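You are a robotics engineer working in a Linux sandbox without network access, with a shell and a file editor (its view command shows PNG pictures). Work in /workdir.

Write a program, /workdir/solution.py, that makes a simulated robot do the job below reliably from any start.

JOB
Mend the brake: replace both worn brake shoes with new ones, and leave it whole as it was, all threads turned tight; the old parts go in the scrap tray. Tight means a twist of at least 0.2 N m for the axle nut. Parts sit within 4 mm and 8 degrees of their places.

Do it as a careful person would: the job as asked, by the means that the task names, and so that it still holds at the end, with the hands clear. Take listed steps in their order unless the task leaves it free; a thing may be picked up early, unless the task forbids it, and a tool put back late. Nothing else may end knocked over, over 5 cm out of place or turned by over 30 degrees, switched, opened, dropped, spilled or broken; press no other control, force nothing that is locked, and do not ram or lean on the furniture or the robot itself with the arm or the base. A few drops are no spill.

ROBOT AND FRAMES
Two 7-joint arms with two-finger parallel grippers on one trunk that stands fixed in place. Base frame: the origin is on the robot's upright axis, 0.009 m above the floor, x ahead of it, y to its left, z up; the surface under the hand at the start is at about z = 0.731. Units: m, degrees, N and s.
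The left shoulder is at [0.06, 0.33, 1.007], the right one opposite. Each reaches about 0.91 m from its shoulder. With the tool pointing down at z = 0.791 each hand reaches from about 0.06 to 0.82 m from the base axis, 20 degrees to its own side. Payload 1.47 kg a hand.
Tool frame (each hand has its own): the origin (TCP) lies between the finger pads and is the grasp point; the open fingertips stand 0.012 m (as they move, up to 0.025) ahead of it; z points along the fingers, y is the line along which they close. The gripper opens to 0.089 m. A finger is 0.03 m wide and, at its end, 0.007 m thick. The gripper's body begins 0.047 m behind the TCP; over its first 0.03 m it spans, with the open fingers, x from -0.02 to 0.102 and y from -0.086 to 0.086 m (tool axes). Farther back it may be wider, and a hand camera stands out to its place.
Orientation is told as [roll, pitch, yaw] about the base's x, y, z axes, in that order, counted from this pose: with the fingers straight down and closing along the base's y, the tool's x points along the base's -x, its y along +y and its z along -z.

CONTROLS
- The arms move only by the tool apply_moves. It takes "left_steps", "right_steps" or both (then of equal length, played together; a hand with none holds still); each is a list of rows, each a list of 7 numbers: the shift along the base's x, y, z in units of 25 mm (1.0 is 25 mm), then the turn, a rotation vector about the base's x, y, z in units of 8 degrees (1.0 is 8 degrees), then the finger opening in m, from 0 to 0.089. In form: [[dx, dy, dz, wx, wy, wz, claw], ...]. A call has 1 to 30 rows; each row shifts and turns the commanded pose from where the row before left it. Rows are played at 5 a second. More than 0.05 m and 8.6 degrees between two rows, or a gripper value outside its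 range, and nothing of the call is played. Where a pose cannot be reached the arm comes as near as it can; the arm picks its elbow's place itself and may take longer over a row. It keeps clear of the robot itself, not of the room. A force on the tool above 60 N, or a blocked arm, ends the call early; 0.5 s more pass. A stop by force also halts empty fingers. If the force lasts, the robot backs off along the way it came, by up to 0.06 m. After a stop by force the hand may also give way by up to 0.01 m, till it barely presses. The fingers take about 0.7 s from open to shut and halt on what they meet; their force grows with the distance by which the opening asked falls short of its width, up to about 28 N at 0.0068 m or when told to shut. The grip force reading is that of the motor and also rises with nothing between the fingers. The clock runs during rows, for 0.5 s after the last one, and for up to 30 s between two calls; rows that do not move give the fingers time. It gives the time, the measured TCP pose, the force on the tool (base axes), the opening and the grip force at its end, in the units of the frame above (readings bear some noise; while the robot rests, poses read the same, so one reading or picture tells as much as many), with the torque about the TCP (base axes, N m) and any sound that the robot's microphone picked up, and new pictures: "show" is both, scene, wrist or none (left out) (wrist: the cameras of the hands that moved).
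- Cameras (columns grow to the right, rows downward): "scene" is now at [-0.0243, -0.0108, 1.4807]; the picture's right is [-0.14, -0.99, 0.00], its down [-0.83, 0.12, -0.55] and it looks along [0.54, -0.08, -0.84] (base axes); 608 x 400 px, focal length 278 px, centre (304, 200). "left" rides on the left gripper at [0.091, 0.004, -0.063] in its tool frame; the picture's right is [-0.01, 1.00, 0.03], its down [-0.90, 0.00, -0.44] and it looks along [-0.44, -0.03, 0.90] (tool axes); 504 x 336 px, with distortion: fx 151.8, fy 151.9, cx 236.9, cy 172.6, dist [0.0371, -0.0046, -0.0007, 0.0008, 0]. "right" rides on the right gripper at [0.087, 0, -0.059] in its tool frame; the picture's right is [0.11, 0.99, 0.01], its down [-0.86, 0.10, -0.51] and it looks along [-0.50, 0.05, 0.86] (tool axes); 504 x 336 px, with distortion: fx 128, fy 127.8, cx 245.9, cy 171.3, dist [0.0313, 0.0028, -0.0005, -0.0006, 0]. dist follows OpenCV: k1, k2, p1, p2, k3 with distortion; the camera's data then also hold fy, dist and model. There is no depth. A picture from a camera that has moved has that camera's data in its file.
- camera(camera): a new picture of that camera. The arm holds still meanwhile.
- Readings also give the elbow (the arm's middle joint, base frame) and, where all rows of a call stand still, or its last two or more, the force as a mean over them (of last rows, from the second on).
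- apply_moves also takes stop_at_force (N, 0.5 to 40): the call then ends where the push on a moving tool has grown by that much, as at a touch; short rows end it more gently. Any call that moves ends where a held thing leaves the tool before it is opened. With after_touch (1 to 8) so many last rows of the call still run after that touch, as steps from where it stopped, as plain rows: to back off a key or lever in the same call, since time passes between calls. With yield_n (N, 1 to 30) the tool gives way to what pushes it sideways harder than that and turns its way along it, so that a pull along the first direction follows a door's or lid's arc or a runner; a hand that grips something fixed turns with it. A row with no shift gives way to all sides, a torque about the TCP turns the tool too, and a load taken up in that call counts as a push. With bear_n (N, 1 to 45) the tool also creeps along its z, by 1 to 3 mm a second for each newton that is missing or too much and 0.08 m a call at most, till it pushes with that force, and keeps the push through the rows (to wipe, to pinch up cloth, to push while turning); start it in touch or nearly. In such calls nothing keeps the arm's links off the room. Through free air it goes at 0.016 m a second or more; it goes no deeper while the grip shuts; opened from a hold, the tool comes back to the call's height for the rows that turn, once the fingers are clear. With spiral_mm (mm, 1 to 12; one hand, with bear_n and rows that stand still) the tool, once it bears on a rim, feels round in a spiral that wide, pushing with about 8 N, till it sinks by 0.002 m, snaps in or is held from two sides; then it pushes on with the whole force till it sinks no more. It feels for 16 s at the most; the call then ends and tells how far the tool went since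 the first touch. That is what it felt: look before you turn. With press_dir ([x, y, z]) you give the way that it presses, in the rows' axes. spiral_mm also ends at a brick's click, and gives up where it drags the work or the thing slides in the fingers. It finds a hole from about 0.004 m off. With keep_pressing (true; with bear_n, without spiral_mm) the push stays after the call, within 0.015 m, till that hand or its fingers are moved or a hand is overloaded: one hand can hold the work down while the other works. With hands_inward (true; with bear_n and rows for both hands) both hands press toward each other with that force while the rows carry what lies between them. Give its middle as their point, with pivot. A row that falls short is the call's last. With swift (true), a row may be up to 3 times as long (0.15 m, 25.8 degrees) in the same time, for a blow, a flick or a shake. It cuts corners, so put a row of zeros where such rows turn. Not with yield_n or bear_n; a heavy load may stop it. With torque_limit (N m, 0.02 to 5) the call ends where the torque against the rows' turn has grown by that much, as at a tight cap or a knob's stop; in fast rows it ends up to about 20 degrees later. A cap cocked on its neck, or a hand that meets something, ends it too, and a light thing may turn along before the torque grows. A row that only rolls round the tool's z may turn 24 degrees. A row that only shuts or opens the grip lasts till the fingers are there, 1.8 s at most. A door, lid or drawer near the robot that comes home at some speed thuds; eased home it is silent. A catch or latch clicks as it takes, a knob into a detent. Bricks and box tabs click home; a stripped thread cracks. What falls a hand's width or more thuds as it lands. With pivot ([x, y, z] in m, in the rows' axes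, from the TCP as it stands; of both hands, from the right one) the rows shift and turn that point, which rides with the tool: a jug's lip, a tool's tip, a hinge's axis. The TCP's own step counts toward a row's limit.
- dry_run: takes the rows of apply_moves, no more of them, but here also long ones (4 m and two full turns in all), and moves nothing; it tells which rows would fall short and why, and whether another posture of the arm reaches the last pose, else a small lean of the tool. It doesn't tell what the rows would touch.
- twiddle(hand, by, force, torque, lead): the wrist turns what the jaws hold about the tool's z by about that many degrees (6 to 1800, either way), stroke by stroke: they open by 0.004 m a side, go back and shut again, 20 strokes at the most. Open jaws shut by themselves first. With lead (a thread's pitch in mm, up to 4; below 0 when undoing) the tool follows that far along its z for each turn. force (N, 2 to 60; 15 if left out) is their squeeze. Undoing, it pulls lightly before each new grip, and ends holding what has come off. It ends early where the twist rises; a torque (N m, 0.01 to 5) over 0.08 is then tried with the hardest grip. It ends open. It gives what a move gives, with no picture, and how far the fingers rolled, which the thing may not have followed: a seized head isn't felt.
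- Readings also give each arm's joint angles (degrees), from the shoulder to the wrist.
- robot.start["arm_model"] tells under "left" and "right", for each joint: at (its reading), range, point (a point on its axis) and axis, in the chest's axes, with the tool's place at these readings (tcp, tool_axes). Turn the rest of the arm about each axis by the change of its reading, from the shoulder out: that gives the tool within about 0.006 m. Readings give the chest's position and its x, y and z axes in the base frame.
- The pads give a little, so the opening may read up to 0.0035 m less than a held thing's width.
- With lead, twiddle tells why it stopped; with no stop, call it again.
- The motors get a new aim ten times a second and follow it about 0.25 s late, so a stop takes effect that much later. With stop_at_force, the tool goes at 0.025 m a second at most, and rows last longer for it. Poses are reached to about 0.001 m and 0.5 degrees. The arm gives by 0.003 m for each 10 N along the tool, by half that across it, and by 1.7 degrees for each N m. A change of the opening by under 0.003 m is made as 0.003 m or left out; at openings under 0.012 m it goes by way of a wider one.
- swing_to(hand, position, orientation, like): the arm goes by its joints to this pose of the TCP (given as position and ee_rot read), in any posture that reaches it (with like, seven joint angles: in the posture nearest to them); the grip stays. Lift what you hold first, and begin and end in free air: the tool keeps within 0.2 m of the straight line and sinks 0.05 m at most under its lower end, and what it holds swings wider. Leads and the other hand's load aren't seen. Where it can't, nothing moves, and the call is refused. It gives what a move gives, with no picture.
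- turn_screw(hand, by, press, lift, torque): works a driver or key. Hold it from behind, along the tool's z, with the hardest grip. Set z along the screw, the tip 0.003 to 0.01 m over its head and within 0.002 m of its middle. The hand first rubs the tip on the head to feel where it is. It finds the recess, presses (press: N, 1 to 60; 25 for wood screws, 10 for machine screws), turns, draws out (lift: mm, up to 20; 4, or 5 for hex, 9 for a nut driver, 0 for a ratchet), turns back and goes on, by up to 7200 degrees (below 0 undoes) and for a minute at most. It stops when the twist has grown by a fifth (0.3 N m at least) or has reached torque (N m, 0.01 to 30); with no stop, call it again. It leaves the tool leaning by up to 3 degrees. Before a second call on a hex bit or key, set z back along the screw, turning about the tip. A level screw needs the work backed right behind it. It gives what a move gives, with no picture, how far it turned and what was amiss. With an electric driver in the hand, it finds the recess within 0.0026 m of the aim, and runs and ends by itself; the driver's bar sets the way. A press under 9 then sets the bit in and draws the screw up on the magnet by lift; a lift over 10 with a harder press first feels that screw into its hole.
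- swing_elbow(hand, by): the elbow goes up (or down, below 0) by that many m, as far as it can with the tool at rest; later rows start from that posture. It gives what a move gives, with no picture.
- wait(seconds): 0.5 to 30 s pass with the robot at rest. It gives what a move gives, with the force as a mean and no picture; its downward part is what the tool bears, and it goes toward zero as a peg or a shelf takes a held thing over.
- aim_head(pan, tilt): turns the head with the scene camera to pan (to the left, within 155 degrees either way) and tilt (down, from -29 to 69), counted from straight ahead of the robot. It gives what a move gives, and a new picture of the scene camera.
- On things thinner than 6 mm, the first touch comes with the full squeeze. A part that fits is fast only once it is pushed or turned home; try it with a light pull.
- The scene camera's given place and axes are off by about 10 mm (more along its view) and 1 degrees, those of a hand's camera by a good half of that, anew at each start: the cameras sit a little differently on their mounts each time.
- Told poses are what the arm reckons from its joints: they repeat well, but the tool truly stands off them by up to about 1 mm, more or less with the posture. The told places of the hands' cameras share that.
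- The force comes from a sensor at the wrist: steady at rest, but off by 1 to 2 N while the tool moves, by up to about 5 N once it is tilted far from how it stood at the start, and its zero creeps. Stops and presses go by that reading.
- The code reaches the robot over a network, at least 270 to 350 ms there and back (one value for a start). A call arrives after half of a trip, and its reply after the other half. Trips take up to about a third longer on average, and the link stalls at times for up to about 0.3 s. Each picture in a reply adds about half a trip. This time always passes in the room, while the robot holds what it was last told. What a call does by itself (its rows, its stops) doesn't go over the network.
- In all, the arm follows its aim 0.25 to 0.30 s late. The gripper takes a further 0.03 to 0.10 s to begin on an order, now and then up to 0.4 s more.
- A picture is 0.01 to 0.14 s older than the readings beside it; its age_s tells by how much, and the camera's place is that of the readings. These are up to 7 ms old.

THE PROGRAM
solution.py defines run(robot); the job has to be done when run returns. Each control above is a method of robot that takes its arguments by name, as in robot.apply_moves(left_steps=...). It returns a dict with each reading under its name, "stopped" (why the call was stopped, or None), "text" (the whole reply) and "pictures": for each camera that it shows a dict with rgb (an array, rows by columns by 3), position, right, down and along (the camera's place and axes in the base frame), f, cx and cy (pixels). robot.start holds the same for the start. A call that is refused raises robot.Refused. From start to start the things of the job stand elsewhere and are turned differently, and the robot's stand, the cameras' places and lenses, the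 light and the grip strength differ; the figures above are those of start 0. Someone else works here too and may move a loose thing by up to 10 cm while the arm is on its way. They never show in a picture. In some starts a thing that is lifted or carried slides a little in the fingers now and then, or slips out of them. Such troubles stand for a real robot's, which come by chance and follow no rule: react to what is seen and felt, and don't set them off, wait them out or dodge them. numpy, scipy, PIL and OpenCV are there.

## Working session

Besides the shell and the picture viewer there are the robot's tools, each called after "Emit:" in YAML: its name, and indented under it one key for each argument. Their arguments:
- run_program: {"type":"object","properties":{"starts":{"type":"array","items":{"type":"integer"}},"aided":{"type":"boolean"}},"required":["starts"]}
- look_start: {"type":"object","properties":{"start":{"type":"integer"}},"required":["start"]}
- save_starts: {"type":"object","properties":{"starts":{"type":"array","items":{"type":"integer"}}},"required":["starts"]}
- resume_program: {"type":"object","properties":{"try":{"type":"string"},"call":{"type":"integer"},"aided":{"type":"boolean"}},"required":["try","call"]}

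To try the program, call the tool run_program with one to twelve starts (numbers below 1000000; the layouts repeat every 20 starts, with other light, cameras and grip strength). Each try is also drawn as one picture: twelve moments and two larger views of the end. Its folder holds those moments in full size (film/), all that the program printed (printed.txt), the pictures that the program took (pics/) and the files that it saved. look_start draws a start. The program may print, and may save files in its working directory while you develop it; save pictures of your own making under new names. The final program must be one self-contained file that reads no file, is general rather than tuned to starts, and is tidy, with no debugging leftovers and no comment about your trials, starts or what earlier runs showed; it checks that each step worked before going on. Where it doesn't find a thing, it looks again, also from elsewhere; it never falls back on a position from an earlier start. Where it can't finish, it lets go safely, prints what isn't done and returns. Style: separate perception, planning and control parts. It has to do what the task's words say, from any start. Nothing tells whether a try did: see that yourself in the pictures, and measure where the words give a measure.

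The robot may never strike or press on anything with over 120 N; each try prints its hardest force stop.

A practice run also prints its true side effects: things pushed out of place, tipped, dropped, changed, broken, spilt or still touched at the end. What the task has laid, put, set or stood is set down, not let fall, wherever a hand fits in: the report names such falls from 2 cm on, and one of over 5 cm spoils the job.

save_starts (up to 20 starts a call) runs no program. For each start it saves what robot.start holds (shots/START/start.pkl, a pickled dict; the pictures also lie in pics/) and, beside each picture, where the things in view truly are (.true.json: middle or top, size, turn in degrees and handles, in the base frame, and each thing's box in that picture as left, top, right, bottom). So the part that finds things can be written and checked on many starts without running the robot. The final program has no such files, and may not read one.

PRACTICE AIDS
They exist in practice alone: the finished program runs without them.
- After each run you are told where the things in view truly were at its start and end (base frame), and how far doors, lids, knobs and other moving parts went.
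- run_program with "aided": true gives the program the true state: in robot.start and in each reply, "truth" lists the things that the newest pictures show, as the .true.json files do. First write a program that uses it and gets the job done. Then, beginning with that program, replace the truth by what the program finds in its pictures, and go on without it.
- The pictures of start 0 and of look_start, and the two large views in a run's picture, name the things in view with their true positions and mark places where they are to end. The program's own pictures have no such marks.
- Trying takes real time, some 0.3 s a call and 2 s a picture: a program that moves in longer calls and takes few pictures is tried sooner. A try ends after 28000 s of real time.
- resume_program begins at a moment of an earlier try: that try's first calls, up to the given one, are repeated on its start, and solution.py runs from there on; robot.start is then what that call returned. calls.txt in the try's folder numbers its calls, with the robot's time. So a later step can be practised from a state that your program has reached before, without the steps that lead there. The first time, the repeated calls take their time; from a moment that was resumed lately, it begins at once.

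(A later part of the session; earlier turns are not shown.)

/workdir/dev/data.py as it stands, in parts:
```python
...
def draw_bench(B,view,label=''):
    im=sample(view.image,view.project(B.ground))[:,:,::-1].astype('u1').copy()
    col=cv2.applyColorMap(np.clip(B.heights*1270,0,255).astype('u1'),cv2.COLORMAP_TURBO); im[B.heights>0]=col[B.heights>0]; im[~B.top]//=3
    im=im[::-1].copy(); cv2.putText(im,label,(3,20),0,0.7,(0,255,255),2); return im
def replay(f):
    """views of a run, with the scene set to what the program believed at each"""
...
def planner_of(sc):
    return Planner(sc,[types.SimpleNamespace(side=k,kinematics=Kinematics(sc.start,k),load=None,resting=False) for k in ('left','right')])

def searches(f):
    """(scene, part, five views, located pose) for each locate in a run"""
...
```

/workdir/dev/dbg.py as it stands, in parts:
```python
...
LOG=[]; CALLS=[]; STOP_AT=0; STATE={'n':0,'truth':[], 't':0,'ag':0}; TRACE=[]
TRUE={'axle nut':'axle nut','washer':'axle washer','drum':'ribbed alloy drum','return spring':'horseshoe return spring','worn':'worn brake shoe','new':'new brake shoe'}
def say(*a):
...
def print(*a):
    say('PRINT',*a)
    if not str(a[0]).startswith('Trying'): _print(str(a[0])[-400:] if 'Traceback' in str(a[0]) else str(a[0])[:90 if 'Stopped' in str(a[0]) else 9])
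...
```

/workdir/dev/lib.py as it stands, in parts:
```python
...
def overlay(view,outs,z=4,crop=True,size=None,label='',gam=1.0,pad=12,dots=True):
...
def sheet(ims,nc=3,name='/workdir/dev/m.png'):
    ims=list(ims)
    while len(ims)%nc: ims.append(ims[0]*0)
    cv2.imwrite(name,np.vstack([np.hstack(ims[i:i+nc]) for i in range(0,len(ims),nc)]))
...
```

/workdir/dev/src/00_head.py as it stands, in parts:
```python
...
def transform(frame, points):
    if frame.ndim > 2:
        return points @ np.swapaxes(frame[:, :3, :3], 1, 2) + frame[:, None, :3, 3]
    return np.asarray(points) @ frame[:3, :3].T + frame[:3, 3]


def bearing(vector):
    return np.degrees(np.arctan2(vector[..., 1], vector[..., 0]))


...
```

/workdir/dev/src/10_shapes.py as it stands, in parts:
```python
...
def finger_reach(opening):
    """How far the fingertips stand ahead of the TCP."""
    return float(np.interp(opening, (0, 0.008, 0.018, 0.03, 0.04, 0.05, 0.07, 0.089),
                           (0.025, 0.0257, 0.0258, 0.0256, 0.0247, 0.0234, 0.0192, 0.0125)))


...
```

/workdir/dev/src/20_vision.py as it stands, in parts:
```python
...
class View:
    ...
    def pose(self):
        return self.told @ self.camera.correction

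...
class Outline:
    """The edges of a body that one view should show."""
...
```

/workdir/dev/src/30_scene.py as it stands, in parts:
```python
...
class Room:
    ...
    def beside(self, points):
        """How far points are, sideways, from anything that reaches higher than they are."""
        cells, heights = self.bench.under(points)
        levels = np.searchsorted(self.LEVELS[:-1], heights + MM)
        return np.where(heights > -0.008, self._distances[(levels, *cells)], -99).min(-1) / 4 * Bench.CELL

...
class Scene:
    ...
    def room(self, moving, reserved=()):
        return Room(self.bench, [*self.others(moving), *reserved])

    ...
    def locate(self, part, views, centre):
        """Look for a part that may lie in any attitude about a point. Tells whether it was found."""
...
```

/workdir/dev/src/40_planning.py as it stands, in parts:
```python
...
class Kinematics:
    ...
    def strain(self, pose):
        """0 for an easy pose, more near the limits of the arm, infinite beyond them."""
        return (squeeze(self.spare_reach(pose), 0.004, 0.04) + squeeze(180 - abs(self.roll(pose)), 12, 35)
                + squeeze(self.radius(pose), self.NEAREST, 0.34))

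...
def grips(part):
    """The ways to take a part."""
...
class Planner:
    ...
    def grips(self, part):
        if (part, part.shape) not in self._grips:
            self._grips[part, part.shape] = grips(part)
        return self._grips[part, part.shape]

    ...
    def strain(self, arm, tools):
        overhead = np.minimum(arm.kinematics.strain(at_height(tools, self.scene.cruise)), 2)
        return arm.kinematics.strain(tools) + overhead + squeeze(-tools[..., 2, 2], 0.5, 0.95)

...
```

View /workdir/runs/031_start40/film.png

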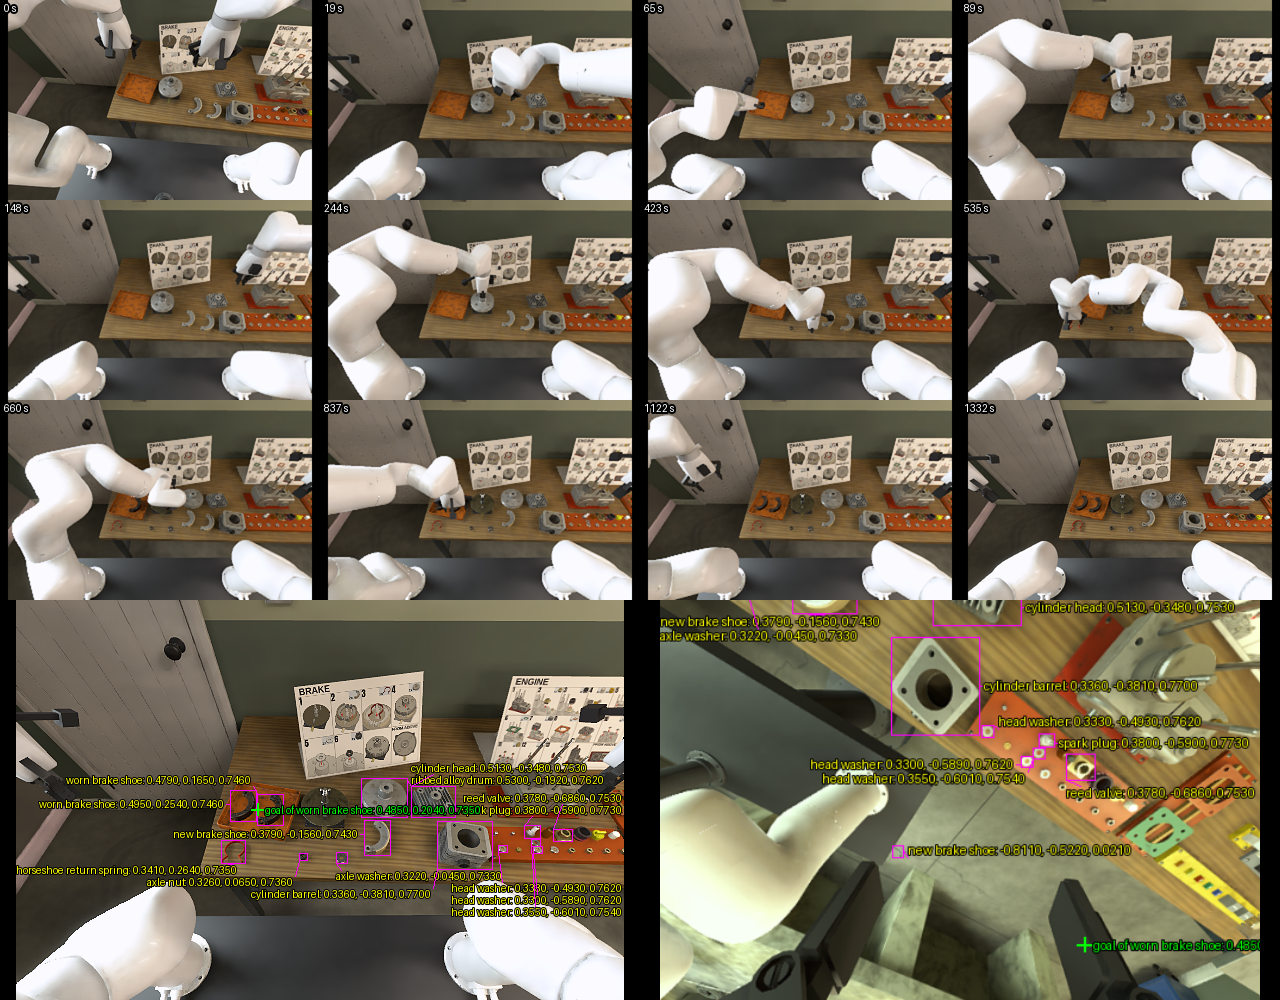

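```bash
cd /workdir && grep -E "^(23[3-9]|24[0-9]|25[0-4]) " runs/031_start40/moves.txt | cut -c1-330; cat dev/lib.py | head -60; cat dev/data.py
```

```text
233 feel/move/_play apply_moves r rows 21 aim [ 311.9 -255.7  800.5] pos [ 312.8 -255.7  800.1] rot [-0.1, 0.0, -69.0] J [ 18 -21  -1 170  -1  31 -94] F [0.2, 0.1, 0.9] w 0.0223 | right joints allow a turn about the tool's z of: [300.0, -120.0]
235 pick_up/move/_play apply_moves r rows 1 aim [ 312.2 -254.9  799.6] pos [ 312.7 -254.4  799.4] rot [-0.1, 0.0, -69.0] J [ 18 -21  -1 170  -1  31 -94] F [0.2, 0.0, 0.8] w 0.0223 | right joints allow a turn about the tool's z of: [300.0, -130.0]
236 feel/move/_play apply_moves r rows 10 aim [ 312.2 -254.9  771.6] pos [ 312.9 -254.5  771.2] rot [-0.1, 0.1, -69.0] J [ 18 -13  -2 170  -1  23 -94] F [0.2, 0.2, 0.9] w 0.0223 | right joints allow a turn about the tool's z of: [300.0, -130.0]
237 pick_up/move/_play apply_moves r rows 1 aim [ 312.2 -254.9  772.1] pos [ 313.1 -254.5  771.4] rot [0.0, 0.1, -69.0] J [ 18 -13  -2 170  -1  23 -94] F [0.1, 0.2, 0.9] w 0.0223 | right joints allow a turn about the tool's z of: [300.0, -130.0]
238 take/grip/_play apply_moves r rows 2 aim [ 312.2 -254.9  772.1] pos [ 313.  -254.5  771.4] rot [0.0, 0.1, -69.0] J [ 18 -13  -2 170  -1  23 -94] F [0.1, 0.2, 1.0] w 0.0084 | right joints allow a turn about the tool's z of: [300.0, -130.0]
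239 feel/move/_play apply_moves r rows 6 aim [ 312.2 -254.9  797.5] pos [ 313.2 -254.8  797.4] rot [0.0, 0.1, -69.0] J [ 18 -20  -2 170  -1  31 -94] F [0.3, 0.3, 0.1] w 0.0084 | right joints allow a turn about the tool's z of: [300.0, -130.0]
240 bring/move/_play apply_moves r rows 30 aim [328.  137.7 806.9] pos [375.8 -77.3 805.2] rot [0.3, 0.2, -84.2] J [ 26   4  12 142  -2  33 -56] F [0.2, 0.0, 0.4] w 0.0084 | right joints allow a turn about the tool's z of: [230.0, -120.0]
241 bring/move/_play apply_moves r rows 29 aim [328.  137.7 806.9] pos [329.  137.8 806.3] rot [-0.2, 0.0, -99.1] J [ 45  26  16 111 -10  44 -14] F [0.0, -0.1, 0.5] w 0.0081 | right joints allow a turn about the tool's z of: [230.0, -190.0]
243 set_down/move/_play apply_moves r rows 1 aim [328.5 138.8 806.9] pos [329.  139.2 807.2] rot [0.4, 0.9, -99.8] J [ 45  26  16 112 -10  42 -13] F [0.0, 0.1, 0.3] w 0.0081 | right joints allow a turn about the tool's z of: [230.0, -190.0]
244 feel/move/_play apply_moves r rows 6 aim [328.5 138.8 779.5] pos [329.7 138.4 778.6] rot [0.4, 0.9, -99.8] J [ 46  29  15 113 -12  39 -12] F [0.3, 0.1, 0.4] w 0.0081 | right joints allow a turn about the tool's z of: [230.0, -190.0]
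245 feel/move/_play apply_moves r rows 10 aim [328.5 138.8 765.5] pos [330.5 139.3 771.8] rot [0.6, 0.7, -99.8] J [ 46  30  15 112 -12  38 -12] F [0.0, 0.1, 1.0] w 0.0081 | right joints allow a turn about the tool's z of: [230.0, -190.0] stopped in row 9 (right hand): the force on the tool changed by as much as was asked; the co
246 feel/move/_play apply_moves r rows 5 aim [328.5 138.8 765.5] pos [329.1 139.  772.1] rot [0.5, 1.1, -99.9] J [ 46  30  15 113 -12  38 -12] F [0.1, -0.1, 1.6] w 0.0081 | right joints allow a turn about the tool's z of: [230.0, -190.0] stopped in row 4 (right hand): the force on the tool changed by as much as was asked; the co
247 release/grip/_play apply_moves r rows 2 aim [329.1 139.  772.1] pos [329.2 139.  772.3] rot [0.5, 1.6, -99.8] J [ 46  30  15 113 -12  37 -12] F [0.0, 0.3, 1.5] w 0.0192 | right joints allow a turn about the tool's z of: [230.0, -190.0]
248 release/move/_play apply_moves r rows 4 aim [328.7 138.5 802.1] pos [329.8 138.6 802. ] rot [0.4, 1.7, -99.8] J [ 45  26  16 113 -10  41 -13] F [0.4, 0.1, 0.3] w 0.0192 | right joints allow a turn about the tool's z of: [230.0, -190.0]
250 rise/move/_play apply_moves r rows 4 aim [328.7 138.5 901.2] pos [329.  137.9 901.3] rot [0.3, 1.5, -99.9] J [ 43  17  19 108  -6  54 -16] F [-0.1, -0.1, 0.0] w 0.0192 | right joints allow a turn about the tool's z of: [200.0, -190.0]
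251 retire/travel/swing swing_to r rows 0 aim [ 463.2 -235.2  999.1] pos [ 463.9 -234.2  998.6] rot [0.3, 0.5, -125.0] J [ 15 -12  -2 124   0  67 -41] F [0.1, 0.2, 0.4] w 0.0192 | 
252 retire/travel/swing swing_to r rows 0 aim [ 299.9 -490.  1096.9] pos [ 299.6 -488.9 1096.8] rot [-0.1, 0.4, -150.0] J [-34 -37   0 128   0  89 -64] F [0.2, -0.2, 0.6] w 0.0192 | 
253 send/travel/swing swing_to l rows 0 aim [356.9 114.1 901.2] pos [356.9 114.5 901.1] rot [0.1, 0.0, 4.1] J [  35  -15    1  144    0   51 -140] F [1.5, 0.3, 0.0] w 0.0177 | heard: thud, thud, thud, thud
254 look_from/grip/_play apply_moves l rows 2 aim [356.9 114.1 901.2] pos [356.9 114.4 901. ] rot [0.1, 0.0, 4.1] J [  35  -15    1  144    0   51 -140] F [1.3, 0.2, -0.1] w 0.0887 | left joints allow a turn about the tool's z of: [40.0, -360.0]
import glob,pickle,sys,time
for _f in sorted(glob.glob('/workdir/dev/src/*.py')): exec(compile(open(_f).read(),_f,'exec'),globals())
np.set_printoptions(precision=2,suppress=True,linewidth=170)
def overlay(view,outs,z=4,crop=True,size=None,label='',gam=1.0,pad=12,dots=True):
    pts=np.vstack([o.pixels() for o in outs]) if outs else np.zeros((0,2))
    H,W=view.image.shape[:2]
    if crop and len(pts):
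        c=(pts.min(0)+pts.max(0))/2; h=(pts.max(0)-pts.min(0)).max()/2+pad
        size=size or 500; z=size/(2*h); o0=c-h; wh=(size,size)
    else:
        o0=np.zeros(2); wh=(int(W*z),int(H*z))
        if size: z=size/W; wh=(size,size)
    M=np.array([[z,0,-o0[0]*z],[0,z,-o0[1]*z]])
    im=cv2.warpAffine(((view.image/255)**gam*255)[:,:,::-1].astype('u1'),M,wh,flags=cv2.INTER_CUBIC)
    for o in outs*dots:
        o.match(1.2)
        for p,b in zip((o.pixels()-o0)*z,o.belief):
            cv2.circle(im,(int(p[0]*16),int(p[1]*16)),14,(0,255,0) if b>0.3 else (255,0,255),-1,cv2.LINE_AA,4)
    cv2.putText(im,label,(3,14),0,0.45,(0,0,0),3); cv2.putText(im,label,(3,14),0,0.45,(0,255,255),1)
    return im
def sheet(ims,nc=3,name='/workdir/dev/m.png'):
    ims=list(ims)
    while len(ims)%nc: ims.append(ims[0]*0)
    cv2.imwrite(name,np.vstack([np.hstack(ims[i:i+nc]) for i in range(0,len(ims),nc)]))
def dims(outs,shape,tols=(3,2,1.2,1.2)):
    """per-loop corrections (dx, dy, offset, foot, top) that best explain the matches"""
    walls=shape.walls; outs=[o for o in outs if o.body.shape is shape and len(o.points)]
    info=[]
    for o in outs:
        best=np.full(len(o.points),1e9); B=np.zeros((len(o.points),3,5*len(walls)))
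        for k,(pr,loop) in enumerate(walls):
            s=np.roll(loop,-1,0)-loop; L=norm(s,axis=1); t=s/L[:,None]
            d=o.points[:,None,:2]-loop; a=np.clip((d*t).sum(2),0,L); e=norm(d-a[...,None]*t,axis=2); j=e.argmin(1); e=e.min(1)
            z=o.points[:,2]; vert=o.tangents[:,2]>0.5
            e=e+np.where(vert,np.maximum(0,np.maximum(pr.foot-z,z-pr.top)),np.minimum(abs(z-pr.foot),abs(z-pr.top)))
            m=e<best-1e-6; best[m]=e[m]; B[m]=0
            B[m,0,5*k]=1; B[m,1,5*k+1]=1; B[m,0,5*k+2]=t[j[m],1]; B[m,1,5*k+2]=-t[j[m],0]
            f=(z[m]-pr.foot)/(pr.top-pr.foot); B[m,2,5*k+3]=1-f; B[m,2,5*k+4]=f
        info.append((o,o.points.copy(),B))
    def arrange(v):
        for o,p,B in info: o.points=p+B@v
    v=adjust(lambda:outs,arrange,np.tile([1,1,2,2,2],len(walls)),tols).reshape(-1,5)
    for k,(pr,loop) in enumerate(walls):
        n=[sum((o.belief*(B[:,2,5*k+j]>0.99)).sum() for o,p,B in info) for j in (3,4)]; N=[sum((B[:,2,5*k+j]>0.99).sum() for o,p,B in info) for j in (3,4)]
        print(k,'c',(loop.max(0)+loop.min(0))/2,'half',np.ptp(loop,axis=0)/2,'| dxy',v[k,:2],'off %.2f'%v[k,2],'foot %.1f (%d/%d) top %.1f (%d/%d)'%(pr.foot+v[k,3],n[0],N[0],pr.top+v[k,4],n[1],N[1]))
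from lib import *
import glob,re
def load(folder):
    L=pickle.load(open(folder+'/log.pkl','rb')); cams={}; vs=[]
    for e in L:
        if 'pic' not in e: continue
        c=cams.setdefault(e['cam'],Camera(e['cam'],e['bracket'])); v=View(e['pic'],c,e['opening']); v.tag=e['tag']; v.truth=e['truth']; v.e=e; vs.append(v)
    return vs,cams
def tr(vs,name):
    out={}
    for v in vs:
        for t in v.truth or []:
            if t['name']==name: out[t.get('tilt',0)>90]=t
    return [out[k] for k in sorted(out)]
SURV={int(re.search(r'start(\d+)',f).group(1)):f for f in glob.glob('/workdir/runs/01[345]_start*')}
def calibrated(s):
    vs,cams=load(SURV[s]); P,sc,C=pickle.load(open(f'/workdir/dev/cache/cal{s}.pkl','rb'))
    for k in cams: cams[k].correction=C[k]
    return vs,Body(CLOSED_BRAKE,P,sc)
def things(s,b):
    P,S,shoes=pickle.load(open(f'/workdir/dev/cache/things{s}.pkl','rb'))
    return [Body(sh,p,b.scale) for sh,p in zip(NEW_SHOES,shoes)]
def draw_bench(B,view,label=''):
    im=sample(view.image,view.project(B.ground))[:,:,::-1].astype('u1').copy()
    col=cv2.applyColorMap(np.clip(B.heights*1270,0,255).astype('u1'),cv2.COLORMAP_TURBO); im[B.heights>0]=col[B.heights>0]; im[~B.top]//=3
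    im=im[::-1].copy(); cv2.putText(im,label,(3,20),0,0.7,(0,255,255),2); return im
def replay(f):
    """views of a run, with the scene set to what the program believed at each"""
    L=pickle.load(open(f+'/log.pkl','rb')); last=L[-1]; vs,cams=load(f)
    for k,c in last['corr'].items():
        if k in cams: cams[k].correction=c
    sc=Scene(Body(CLOSED_BRAKE,last['frame'],last['scale'])); sc.new_shoes=sc.shoes(NEW_SHOES,'new')
    if last.get('bench'): sc.bench.top,sc.bench.heights=last['bench']
    sc.start=last.get('start')
    for v in vs:
        if not v.e.get('parts'): continue
        for p in sc.parts:
            p.pose=v.e['parts'].get(p.name,p.pose)
            if p.shape in WORN_SHOES and v.e.get('sides'): p.shape=WORN_SHOES[v.e['sides'][p.name]<0]
        if v.e.get('tray'): sc.tray=Body(TRAY,*v.e['tray'])
        yield sc,v

import types
def planner_of(sc):
    return Planner(sc,[types.SimpleNamespace(side=k,kinematics=Kinematics(sc.start,k),load=None,resting=False) for k in ('left','right')])

def searches(f):
    """(scene, part, five views, located pose) for each locate in a run"""
    lines=[(int(l[1:].split()[0]),re.search(r'locate (.*?) (True|False)',l).group(1)) for l in open(f+'/trace.txt') if ' locate ' in l]
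    hist=[]; want=dict(lines); allv=pickle.load(open(f+'/log.pkl','rb'))
    for S,v in replay(f):
        hist.append(v)
        if v.e['n'] in want:
            p=[p for p in S.parts if p.name==want[v.e['n']]][0]
            nxt=[e for e in allv if e.get('n',0)>v.e['n']]
            got=replace(p,pose=nxt[0]['parts'][p.name]) if nxt else p
            if nxt and p.shape in WORN_SHOES: got.shape=WORN_SHOES[nxt[0]['sides'][p.name]<0]
            yield S,p,hist[-5:],got
```

```bash
cd /workdir/dev && cat > v8.py <<'E'
from data import *
ims=[]
for S,v in replay('/workdir/runs/031_start40'):
    if v.e['n'] in (234,242,249):
        p=S.new_shoes[0]
        print(v.e['n'],[t for t in v.truth if t['name']=='new brake shoe'])
        print(transform(inv(p.placing),transform(v.tool,(0,0,finger_reach(v.opening)))), bearing(transform(inv(p.placing),transform(v.tool,(0,0,finger_reach(v.opening))))))
        o=[Outline(v,p,S.bodies)]
        ims+=[overlay(v,o,size=520,pad=40,label=str(v.e['n']),gam=0.7,dots=False)]
sheet(ims,3)
E
python3 v8.py
```

```text
234 [{'name': 'new brake shoe', 'centre': [0.349, -0.26, 0.743], 'size': [0.059, 0.114, 0.024], 'yaw': -124.0, 'tilt': 0, 'foot_top_z': [0.731, 0.754]}, {'name': 'new brake shoe', 'centre': [0.379, -0.156, 0.743], 'size': [0.059, 0.114, 0.024], 'yaw': -112.0, 'tilt': 180, 'foot_top_z': [0.731, 0.754]}]
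[ 45.96 -33.45  43.5 ] -36.0453463638085
242 [{'name': 'new brake shoe', 'centre': [0.358, 0.115, 0.777], 'size': [0.059, 0.114, 0.024], 'yaw': -153.0, 'tilt': 0, 'foot_top_z': [0.765, 0.789]}, {'name': 'new brake shoe', 'centre': [0.379, -0.156, 0.743], 'size': [0.059, 0.114, 0.024], 'yaw': -112.0, 'tilt': 180, 'foot_top_z': [0.731, 0.754]}]
[ 47.13 -33.59  16.08] -35.47601736692386
249 [{'name': 'new brake shoe', 'centre': [0.365, 0.116, 0.772], 'size': [0.059, 0.114, 0.024], 'yaw': -153.0, 'tilt': 1, 'foot_top_z': [0.759, 0.785]}, {'name': 'new brake shoe', 'centre': [0.379, -0.156, 0.743], 'size': [0.059, 0.114, 0.024], 'yaw': -112.0, 'tilt': 180, 'foot_top_z': [0.731, 0.754]}]
[ 43.95 -34.24  45.25] -37.92698859124212
```

View /workdir/dev/m.png

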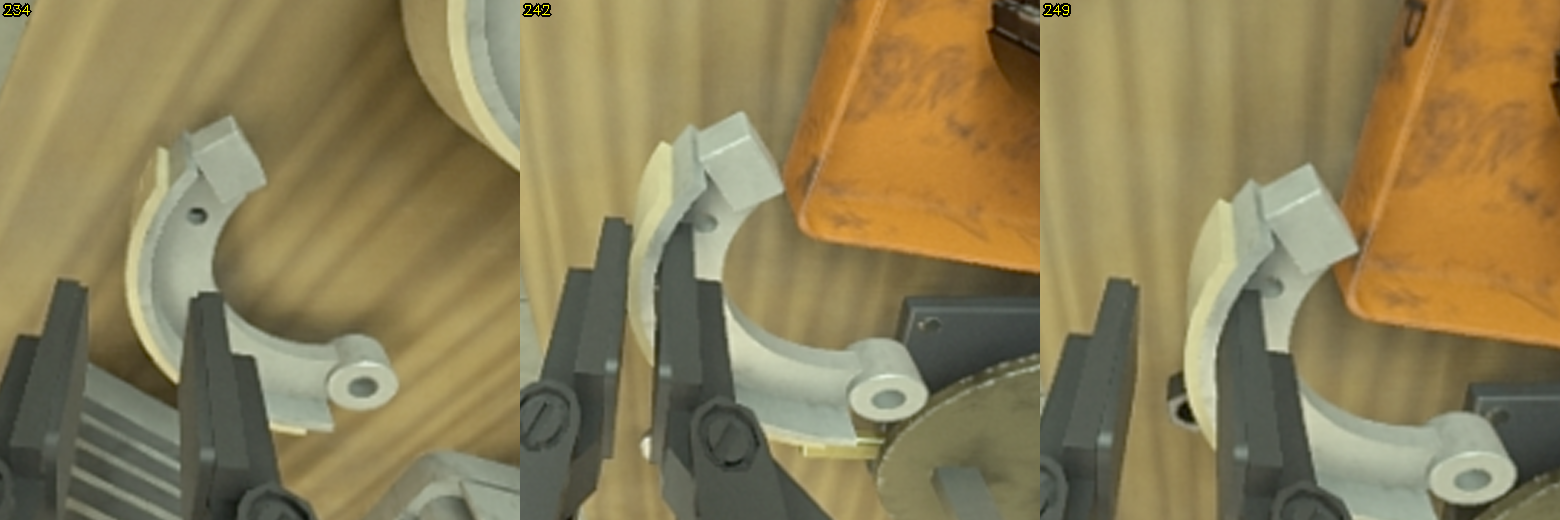

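```bash
cd /workdir && sed -n '/^\[25[0-9]/,$p' runs/031_start51/trace.txt | cut -c1-260 | head -30; grep -n "fitting" runs/031_start51/trace.txt | cut -c1-200
cat > solution.py <<'E'
import numpy as np
from scipy.spatial.transform import Rotation as R
def run(robot):
    def st(tag,r=None):
        c=robot.camera(camera='right')
        t=[(t['centre'],t['yaw'],t['tilt']) for t in c['truth'] if t['name']=='new brake shoe' and t['centre'][1]>0]
        print(tag,t,r and (r['right_position'],r['right_force'],r['right_torque'],r['right_gripper_width'],r['stopped']))
    def mv(d=(0,0,0),w=(0,0,0),claw=0.0192,n=1,**k):
        return robot.apply_moves(right_steps=[[*(np.array(d)/25/n),*(np.array(w)/8/n),claw]]*n,**k)
    st('held')
    A=R.from_euler('xyz',robot.start['right_ee_rot'],degrees=True).as_matrix()@np.diag([-1,1,-1])
    print(A.round(2))
    st('open',mv(n=2))
    st('up',mv((0,0,10),n=2))
    st('wait',robot.wait(seconds=3))
    st('down',mv((0,0,-10),n=5))
    inward=A[:,1]*np.sign(A[:,1]@[1,0,0])
    ax=np.cross([0,0,1],inward)
    piv=(A[:,2]*0.0257).tolist()
    for i in range(4):
        st('tilt',mv(w=ax*4,n=2,pivot=piv))
    st('up',mv((0,0,10),n=2))
E
```

```text
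[251 758s] confirm new right shoe True ag [0.66] moved [ 0.1  0.2 -0.1] [-0.  -0.  -0.5] err [-2.4 -0.2  0.1] yaw 108/108.0 tilt 0/0 (0.1s)
[258 777s]    apply_moves r STOP the held thing left the tool [ 524.5 -239.   844.2] [0.0, 0.6, -0.5] 0.0 
[258 777s] SETBACK the new right shoe slipped out of the fingers
[258 777s] PRINT Trying again: the new right shoe slipped out of the fingers.
[272 798s] locate new right shoe True ag [0.57, 0.57] moved [ 74.9  19.9 -37.1] [ 47.3 -81.9 -53.8] err [-0.9 -1.4 -1.4] yaw -89/85.0 tilt 90/90 (40.8s)
[282 847s] locate new right shoe True ag [0.55, 0.55] moved [0.  0.3 0.4] [-0.   0.4 -0. ] err [-0.9 -1.1 -1. ] yaw -111/85.0 tilt 90/90 (42.6s)
[282 847s] PRINT Stopped: no hand has the reach and the room to move the new right shoe. Not done: fit the right shoe; fit the left shoe; fit the spring; fit the drum; fit the washer; fit and tighten the nut; see that both worn shoes lie in the tray.
83:[244 741s] fitting == new right shoe right cost 0.5  [ 525.1 -205.3  824.5] (0.4s)
```

Emit:
resume_program:
  try: "runs/031_start40"
  call: 246
  aided: true

```text
start 40: the program ran to its end; ended at 793 s after 19 calls; force stops 0; side effects: the hand isn't clear of bk shoe0; picture: runs/032_start40/film.png
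truly, at the start (base frame, m): new brake shoe middle [0.349, -0.26, 0.743], turned -124.0 degrees; new brake shoe middle [0.379, -0.156, 0.743], turned -112.0 degrees; ribbed alloy drum middle [0.483, 0.0, 0.797], turned -92.0 degrees; axle washer middle [0.483, 0.0, 0.83], turned -92.0 degrees; axle nut middle [0.483, 0.0, 0.84], turned 61.0 degrees; scrap top [0.485, 0.204, 0.735], turned -104.0 degrees; scrap tray middle [0.485, 0.204, 0.744], turned -104.0 degrees; cylinder barrel middle [0.336, -0.381, 0.77], turned -101.0 degrees; cylinder head middle [0.513, -0.348, 0.753], turned -82.0 degrees
truly, at the end (base frame, m): new brake shoe middle [0.362, 0.116, 0.743], turned -152.0 degrees; new brake shoe middle [0.379, -0.156, 0.743], turned -112.0 degrees; horseshoe return spring middle [0.341, 0.264, 0.735], turned -91.0 degrees; ribbed alloy drum middle [0.53, -0.192, 0.762], turned -92.0 degrees; axle washer middle [0.322, -0.045, 0.733], turned -92.0 degrees; axle nut middle [0.326, 0.065, 0.736], turned 60.0 degrees; worn brake shoe middle [0.495, 0.254, 0.746], turned -106.0 degrees; worn brake shoe middle [0.479, 0.165, 0.746], turned -107.0 degrees; scrap top [0.485, 0.204, 0.735], turned -104.0 degrees; scrap tray middle [0.485, 0.204, 0.744], turned -104.0 degrees
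held [([0.358, 0.117, 0.743], -154.0, 1)] None
[[ 0.17  0.99  0.01]
 [ 0.98 -0.17  0.02]
 [ 0.02  0.01 -1.  ]]
open [([0.364, 0.116, 0.743], -153.0, 1)] ([0.3294, 0.1391, 0.7723], [0.1, 0.4, 1.3], [-0.08, 0.02, 0.01], 0.0192, None)
up [([0.364, 0.116, 0.752], -153.0, 1)] ([0.3292, 0.1387, 0.7824], [0.1, 0.3, 0.5], [-0.03, 0.03, 0.0], 0.0192, None)
wait [([0.364, 0.116, 0.752], -153.0, 1)] ([0.3293, 0.1387, 0.7822], [0.1, 0.4, 0.5], [-0.05, 0.03, 0.0], 0.0192, None)
down [([0.364, 0.116, 0.743], -153.0, 0)] ([0.3299, 0.1388, 0.7719], [0.2, 0.3, 0.9], [-0.05, 0.04, 0.01], 0.0192, None)
tilt [([0.364, 0.116, 0.743], -152.0, 0)] ([0.3309, 0.1393, 0.7721], [0.1, 0.1, 1.2], [-0.02, 0.01, 0.01], 0.0192, None)
tilt [([0.363, 0.116, 0.743], -152.0, 0)] ([0.3337, 0.1385, 0.7729], [0.3, 0.2, 2.0], [-0.06, -0.02, 0.01], 0.0192, None)
tilt [([0.363, 0.117, 0.743], -152.0, 0)] ([0.3352, 0.1386, 0.7735], [0.0, -0.4, 4.5], [-0.12, 0.0, 0.01], 0.0192, None)
tilt [([0.362, 0.117, 0.743], -152.0, 0)] ([0.337, 0.1383, 0.774], [0.2, -0.6, 4.5], [-0.11, 0.02, -0.01], 0.0192, None)
up [([0.362, 0.116, 0.743], -152.0, 0)] ([0.3367, 0.1376, 0.7814], [-0.1, 0.2, 0.7], [-0.04, -0.03, 0.0], 0.0192, None)
```

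```bash
cd /workdir/dev && cat > v8.py <<'E'
from data import *
ims=[]
for S,p,vs,got in searches('/workdir/runs/031_start51'):
    last=(S,p,vs,got)
S,p,vs,got=last
S.locate(p,vs,np.array([0.6,-0.19,0.75]))
pickle.dump(p.pose,open('cache/p51.pkl','wb'))
print(inv(S.frame)@p.pose, transform(inv(S.frame),p.middle))
for v in vs: ims+=[overlay(v,[Outline(v,p,S.bodies)],size=440,pad=70,label=str(v.e['n']),gam=0.7,dots=False)]
b=draw_bench(S.bench,vs[2]); ims.append(cv2.resize(b,(440,440)))
sheet(ims,3)
P=planner_of(S); room=S.room(p)
for arm in P.arms:
    for g in P.grips(p):
        T=p.pose@g.tool
        if -T[2,2]>0.5: print(arm.side,'%.3f'%g.width,'down %.2f'%-T[2,2],'strain',P.strain(arm,T[None]),'margin',room.beside(transform(p.pose[None],g.hand)))
E
python3 v8.py
```

```text
[[ 0.02  0.99  0.12  0.03]
 [-0.    0.12 -0.99  0.11]
 [-1.    0.02  0.01  0.06]
 [ 0.    0.    0.    1.  ]] [0.04 0.1  0.03]
left 0.005 down 0.75 strain [0.19] margin [-0.02]
left 0.005 down 0.75 strain [0.19] margin [-0.01]
left 0.005 down 0.90 strain [0.43] margin [-0.01]
left 0.005 down 0.90 strain [0.43] margin [-0.01]
left 0.005 down 0.98 strain [inf] margin [-0.02]
left 0.005 down 0.98 strain [inf] margin [-0.02]
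left 0.005 down 1.00 strain [inf] margin [-0.02]
left 0.005 down 1.00 strain [inf] margin [-0.02]
left 0.005 down 0.95 strain [inf] margin [-0.02]
left 0.005 down 0.95 strain [inf] margin [-0.02]
left 0.005 down 0.83 strain [inf] margin [-0.02]
left 0.005 down 0.83 strain [inf] margin [-0.02]
left 0.005 down 0.66 strain [inf] margin [-0.02]
left 0.005 down 0.66 strain [inf] margin [-0.06]
right 0.005 down 0.75 strain [0.19] margin [-0.02]
right 0.005 down 0.75 strain [0.19] margin [-0.01]
right 0.005 down 0.90 strain [0.01] margin [-0.01]
right 0.005 down 0.90 strain [0.01] margin [-0.01]
right 0.005 down 0.98 strain [0.] margin [-0.02]
right 0.005 down 0.98 strain [0.] margin [-0.02]
right 0.005 down 1.00 strain [0.] margin [-0.02]
right 0.005 down 1.00 strain [0.] margin [-0.02]
right 0.005 down 0.95 strain [0.] margin [-0.02]
right 0.005 down 0.95 strain [0.] margin [-0.02]
right 0.005 down 0.83 strain [0.07] margin [-0.02]
right 0.005 down 0.83 strain [0.07] margin [-0.02]
right 0.005 down 0.66 strain [0.43] margin [-0.02]
right 0.005 down 0.66 strain [0.43] margin [-0.06]
```

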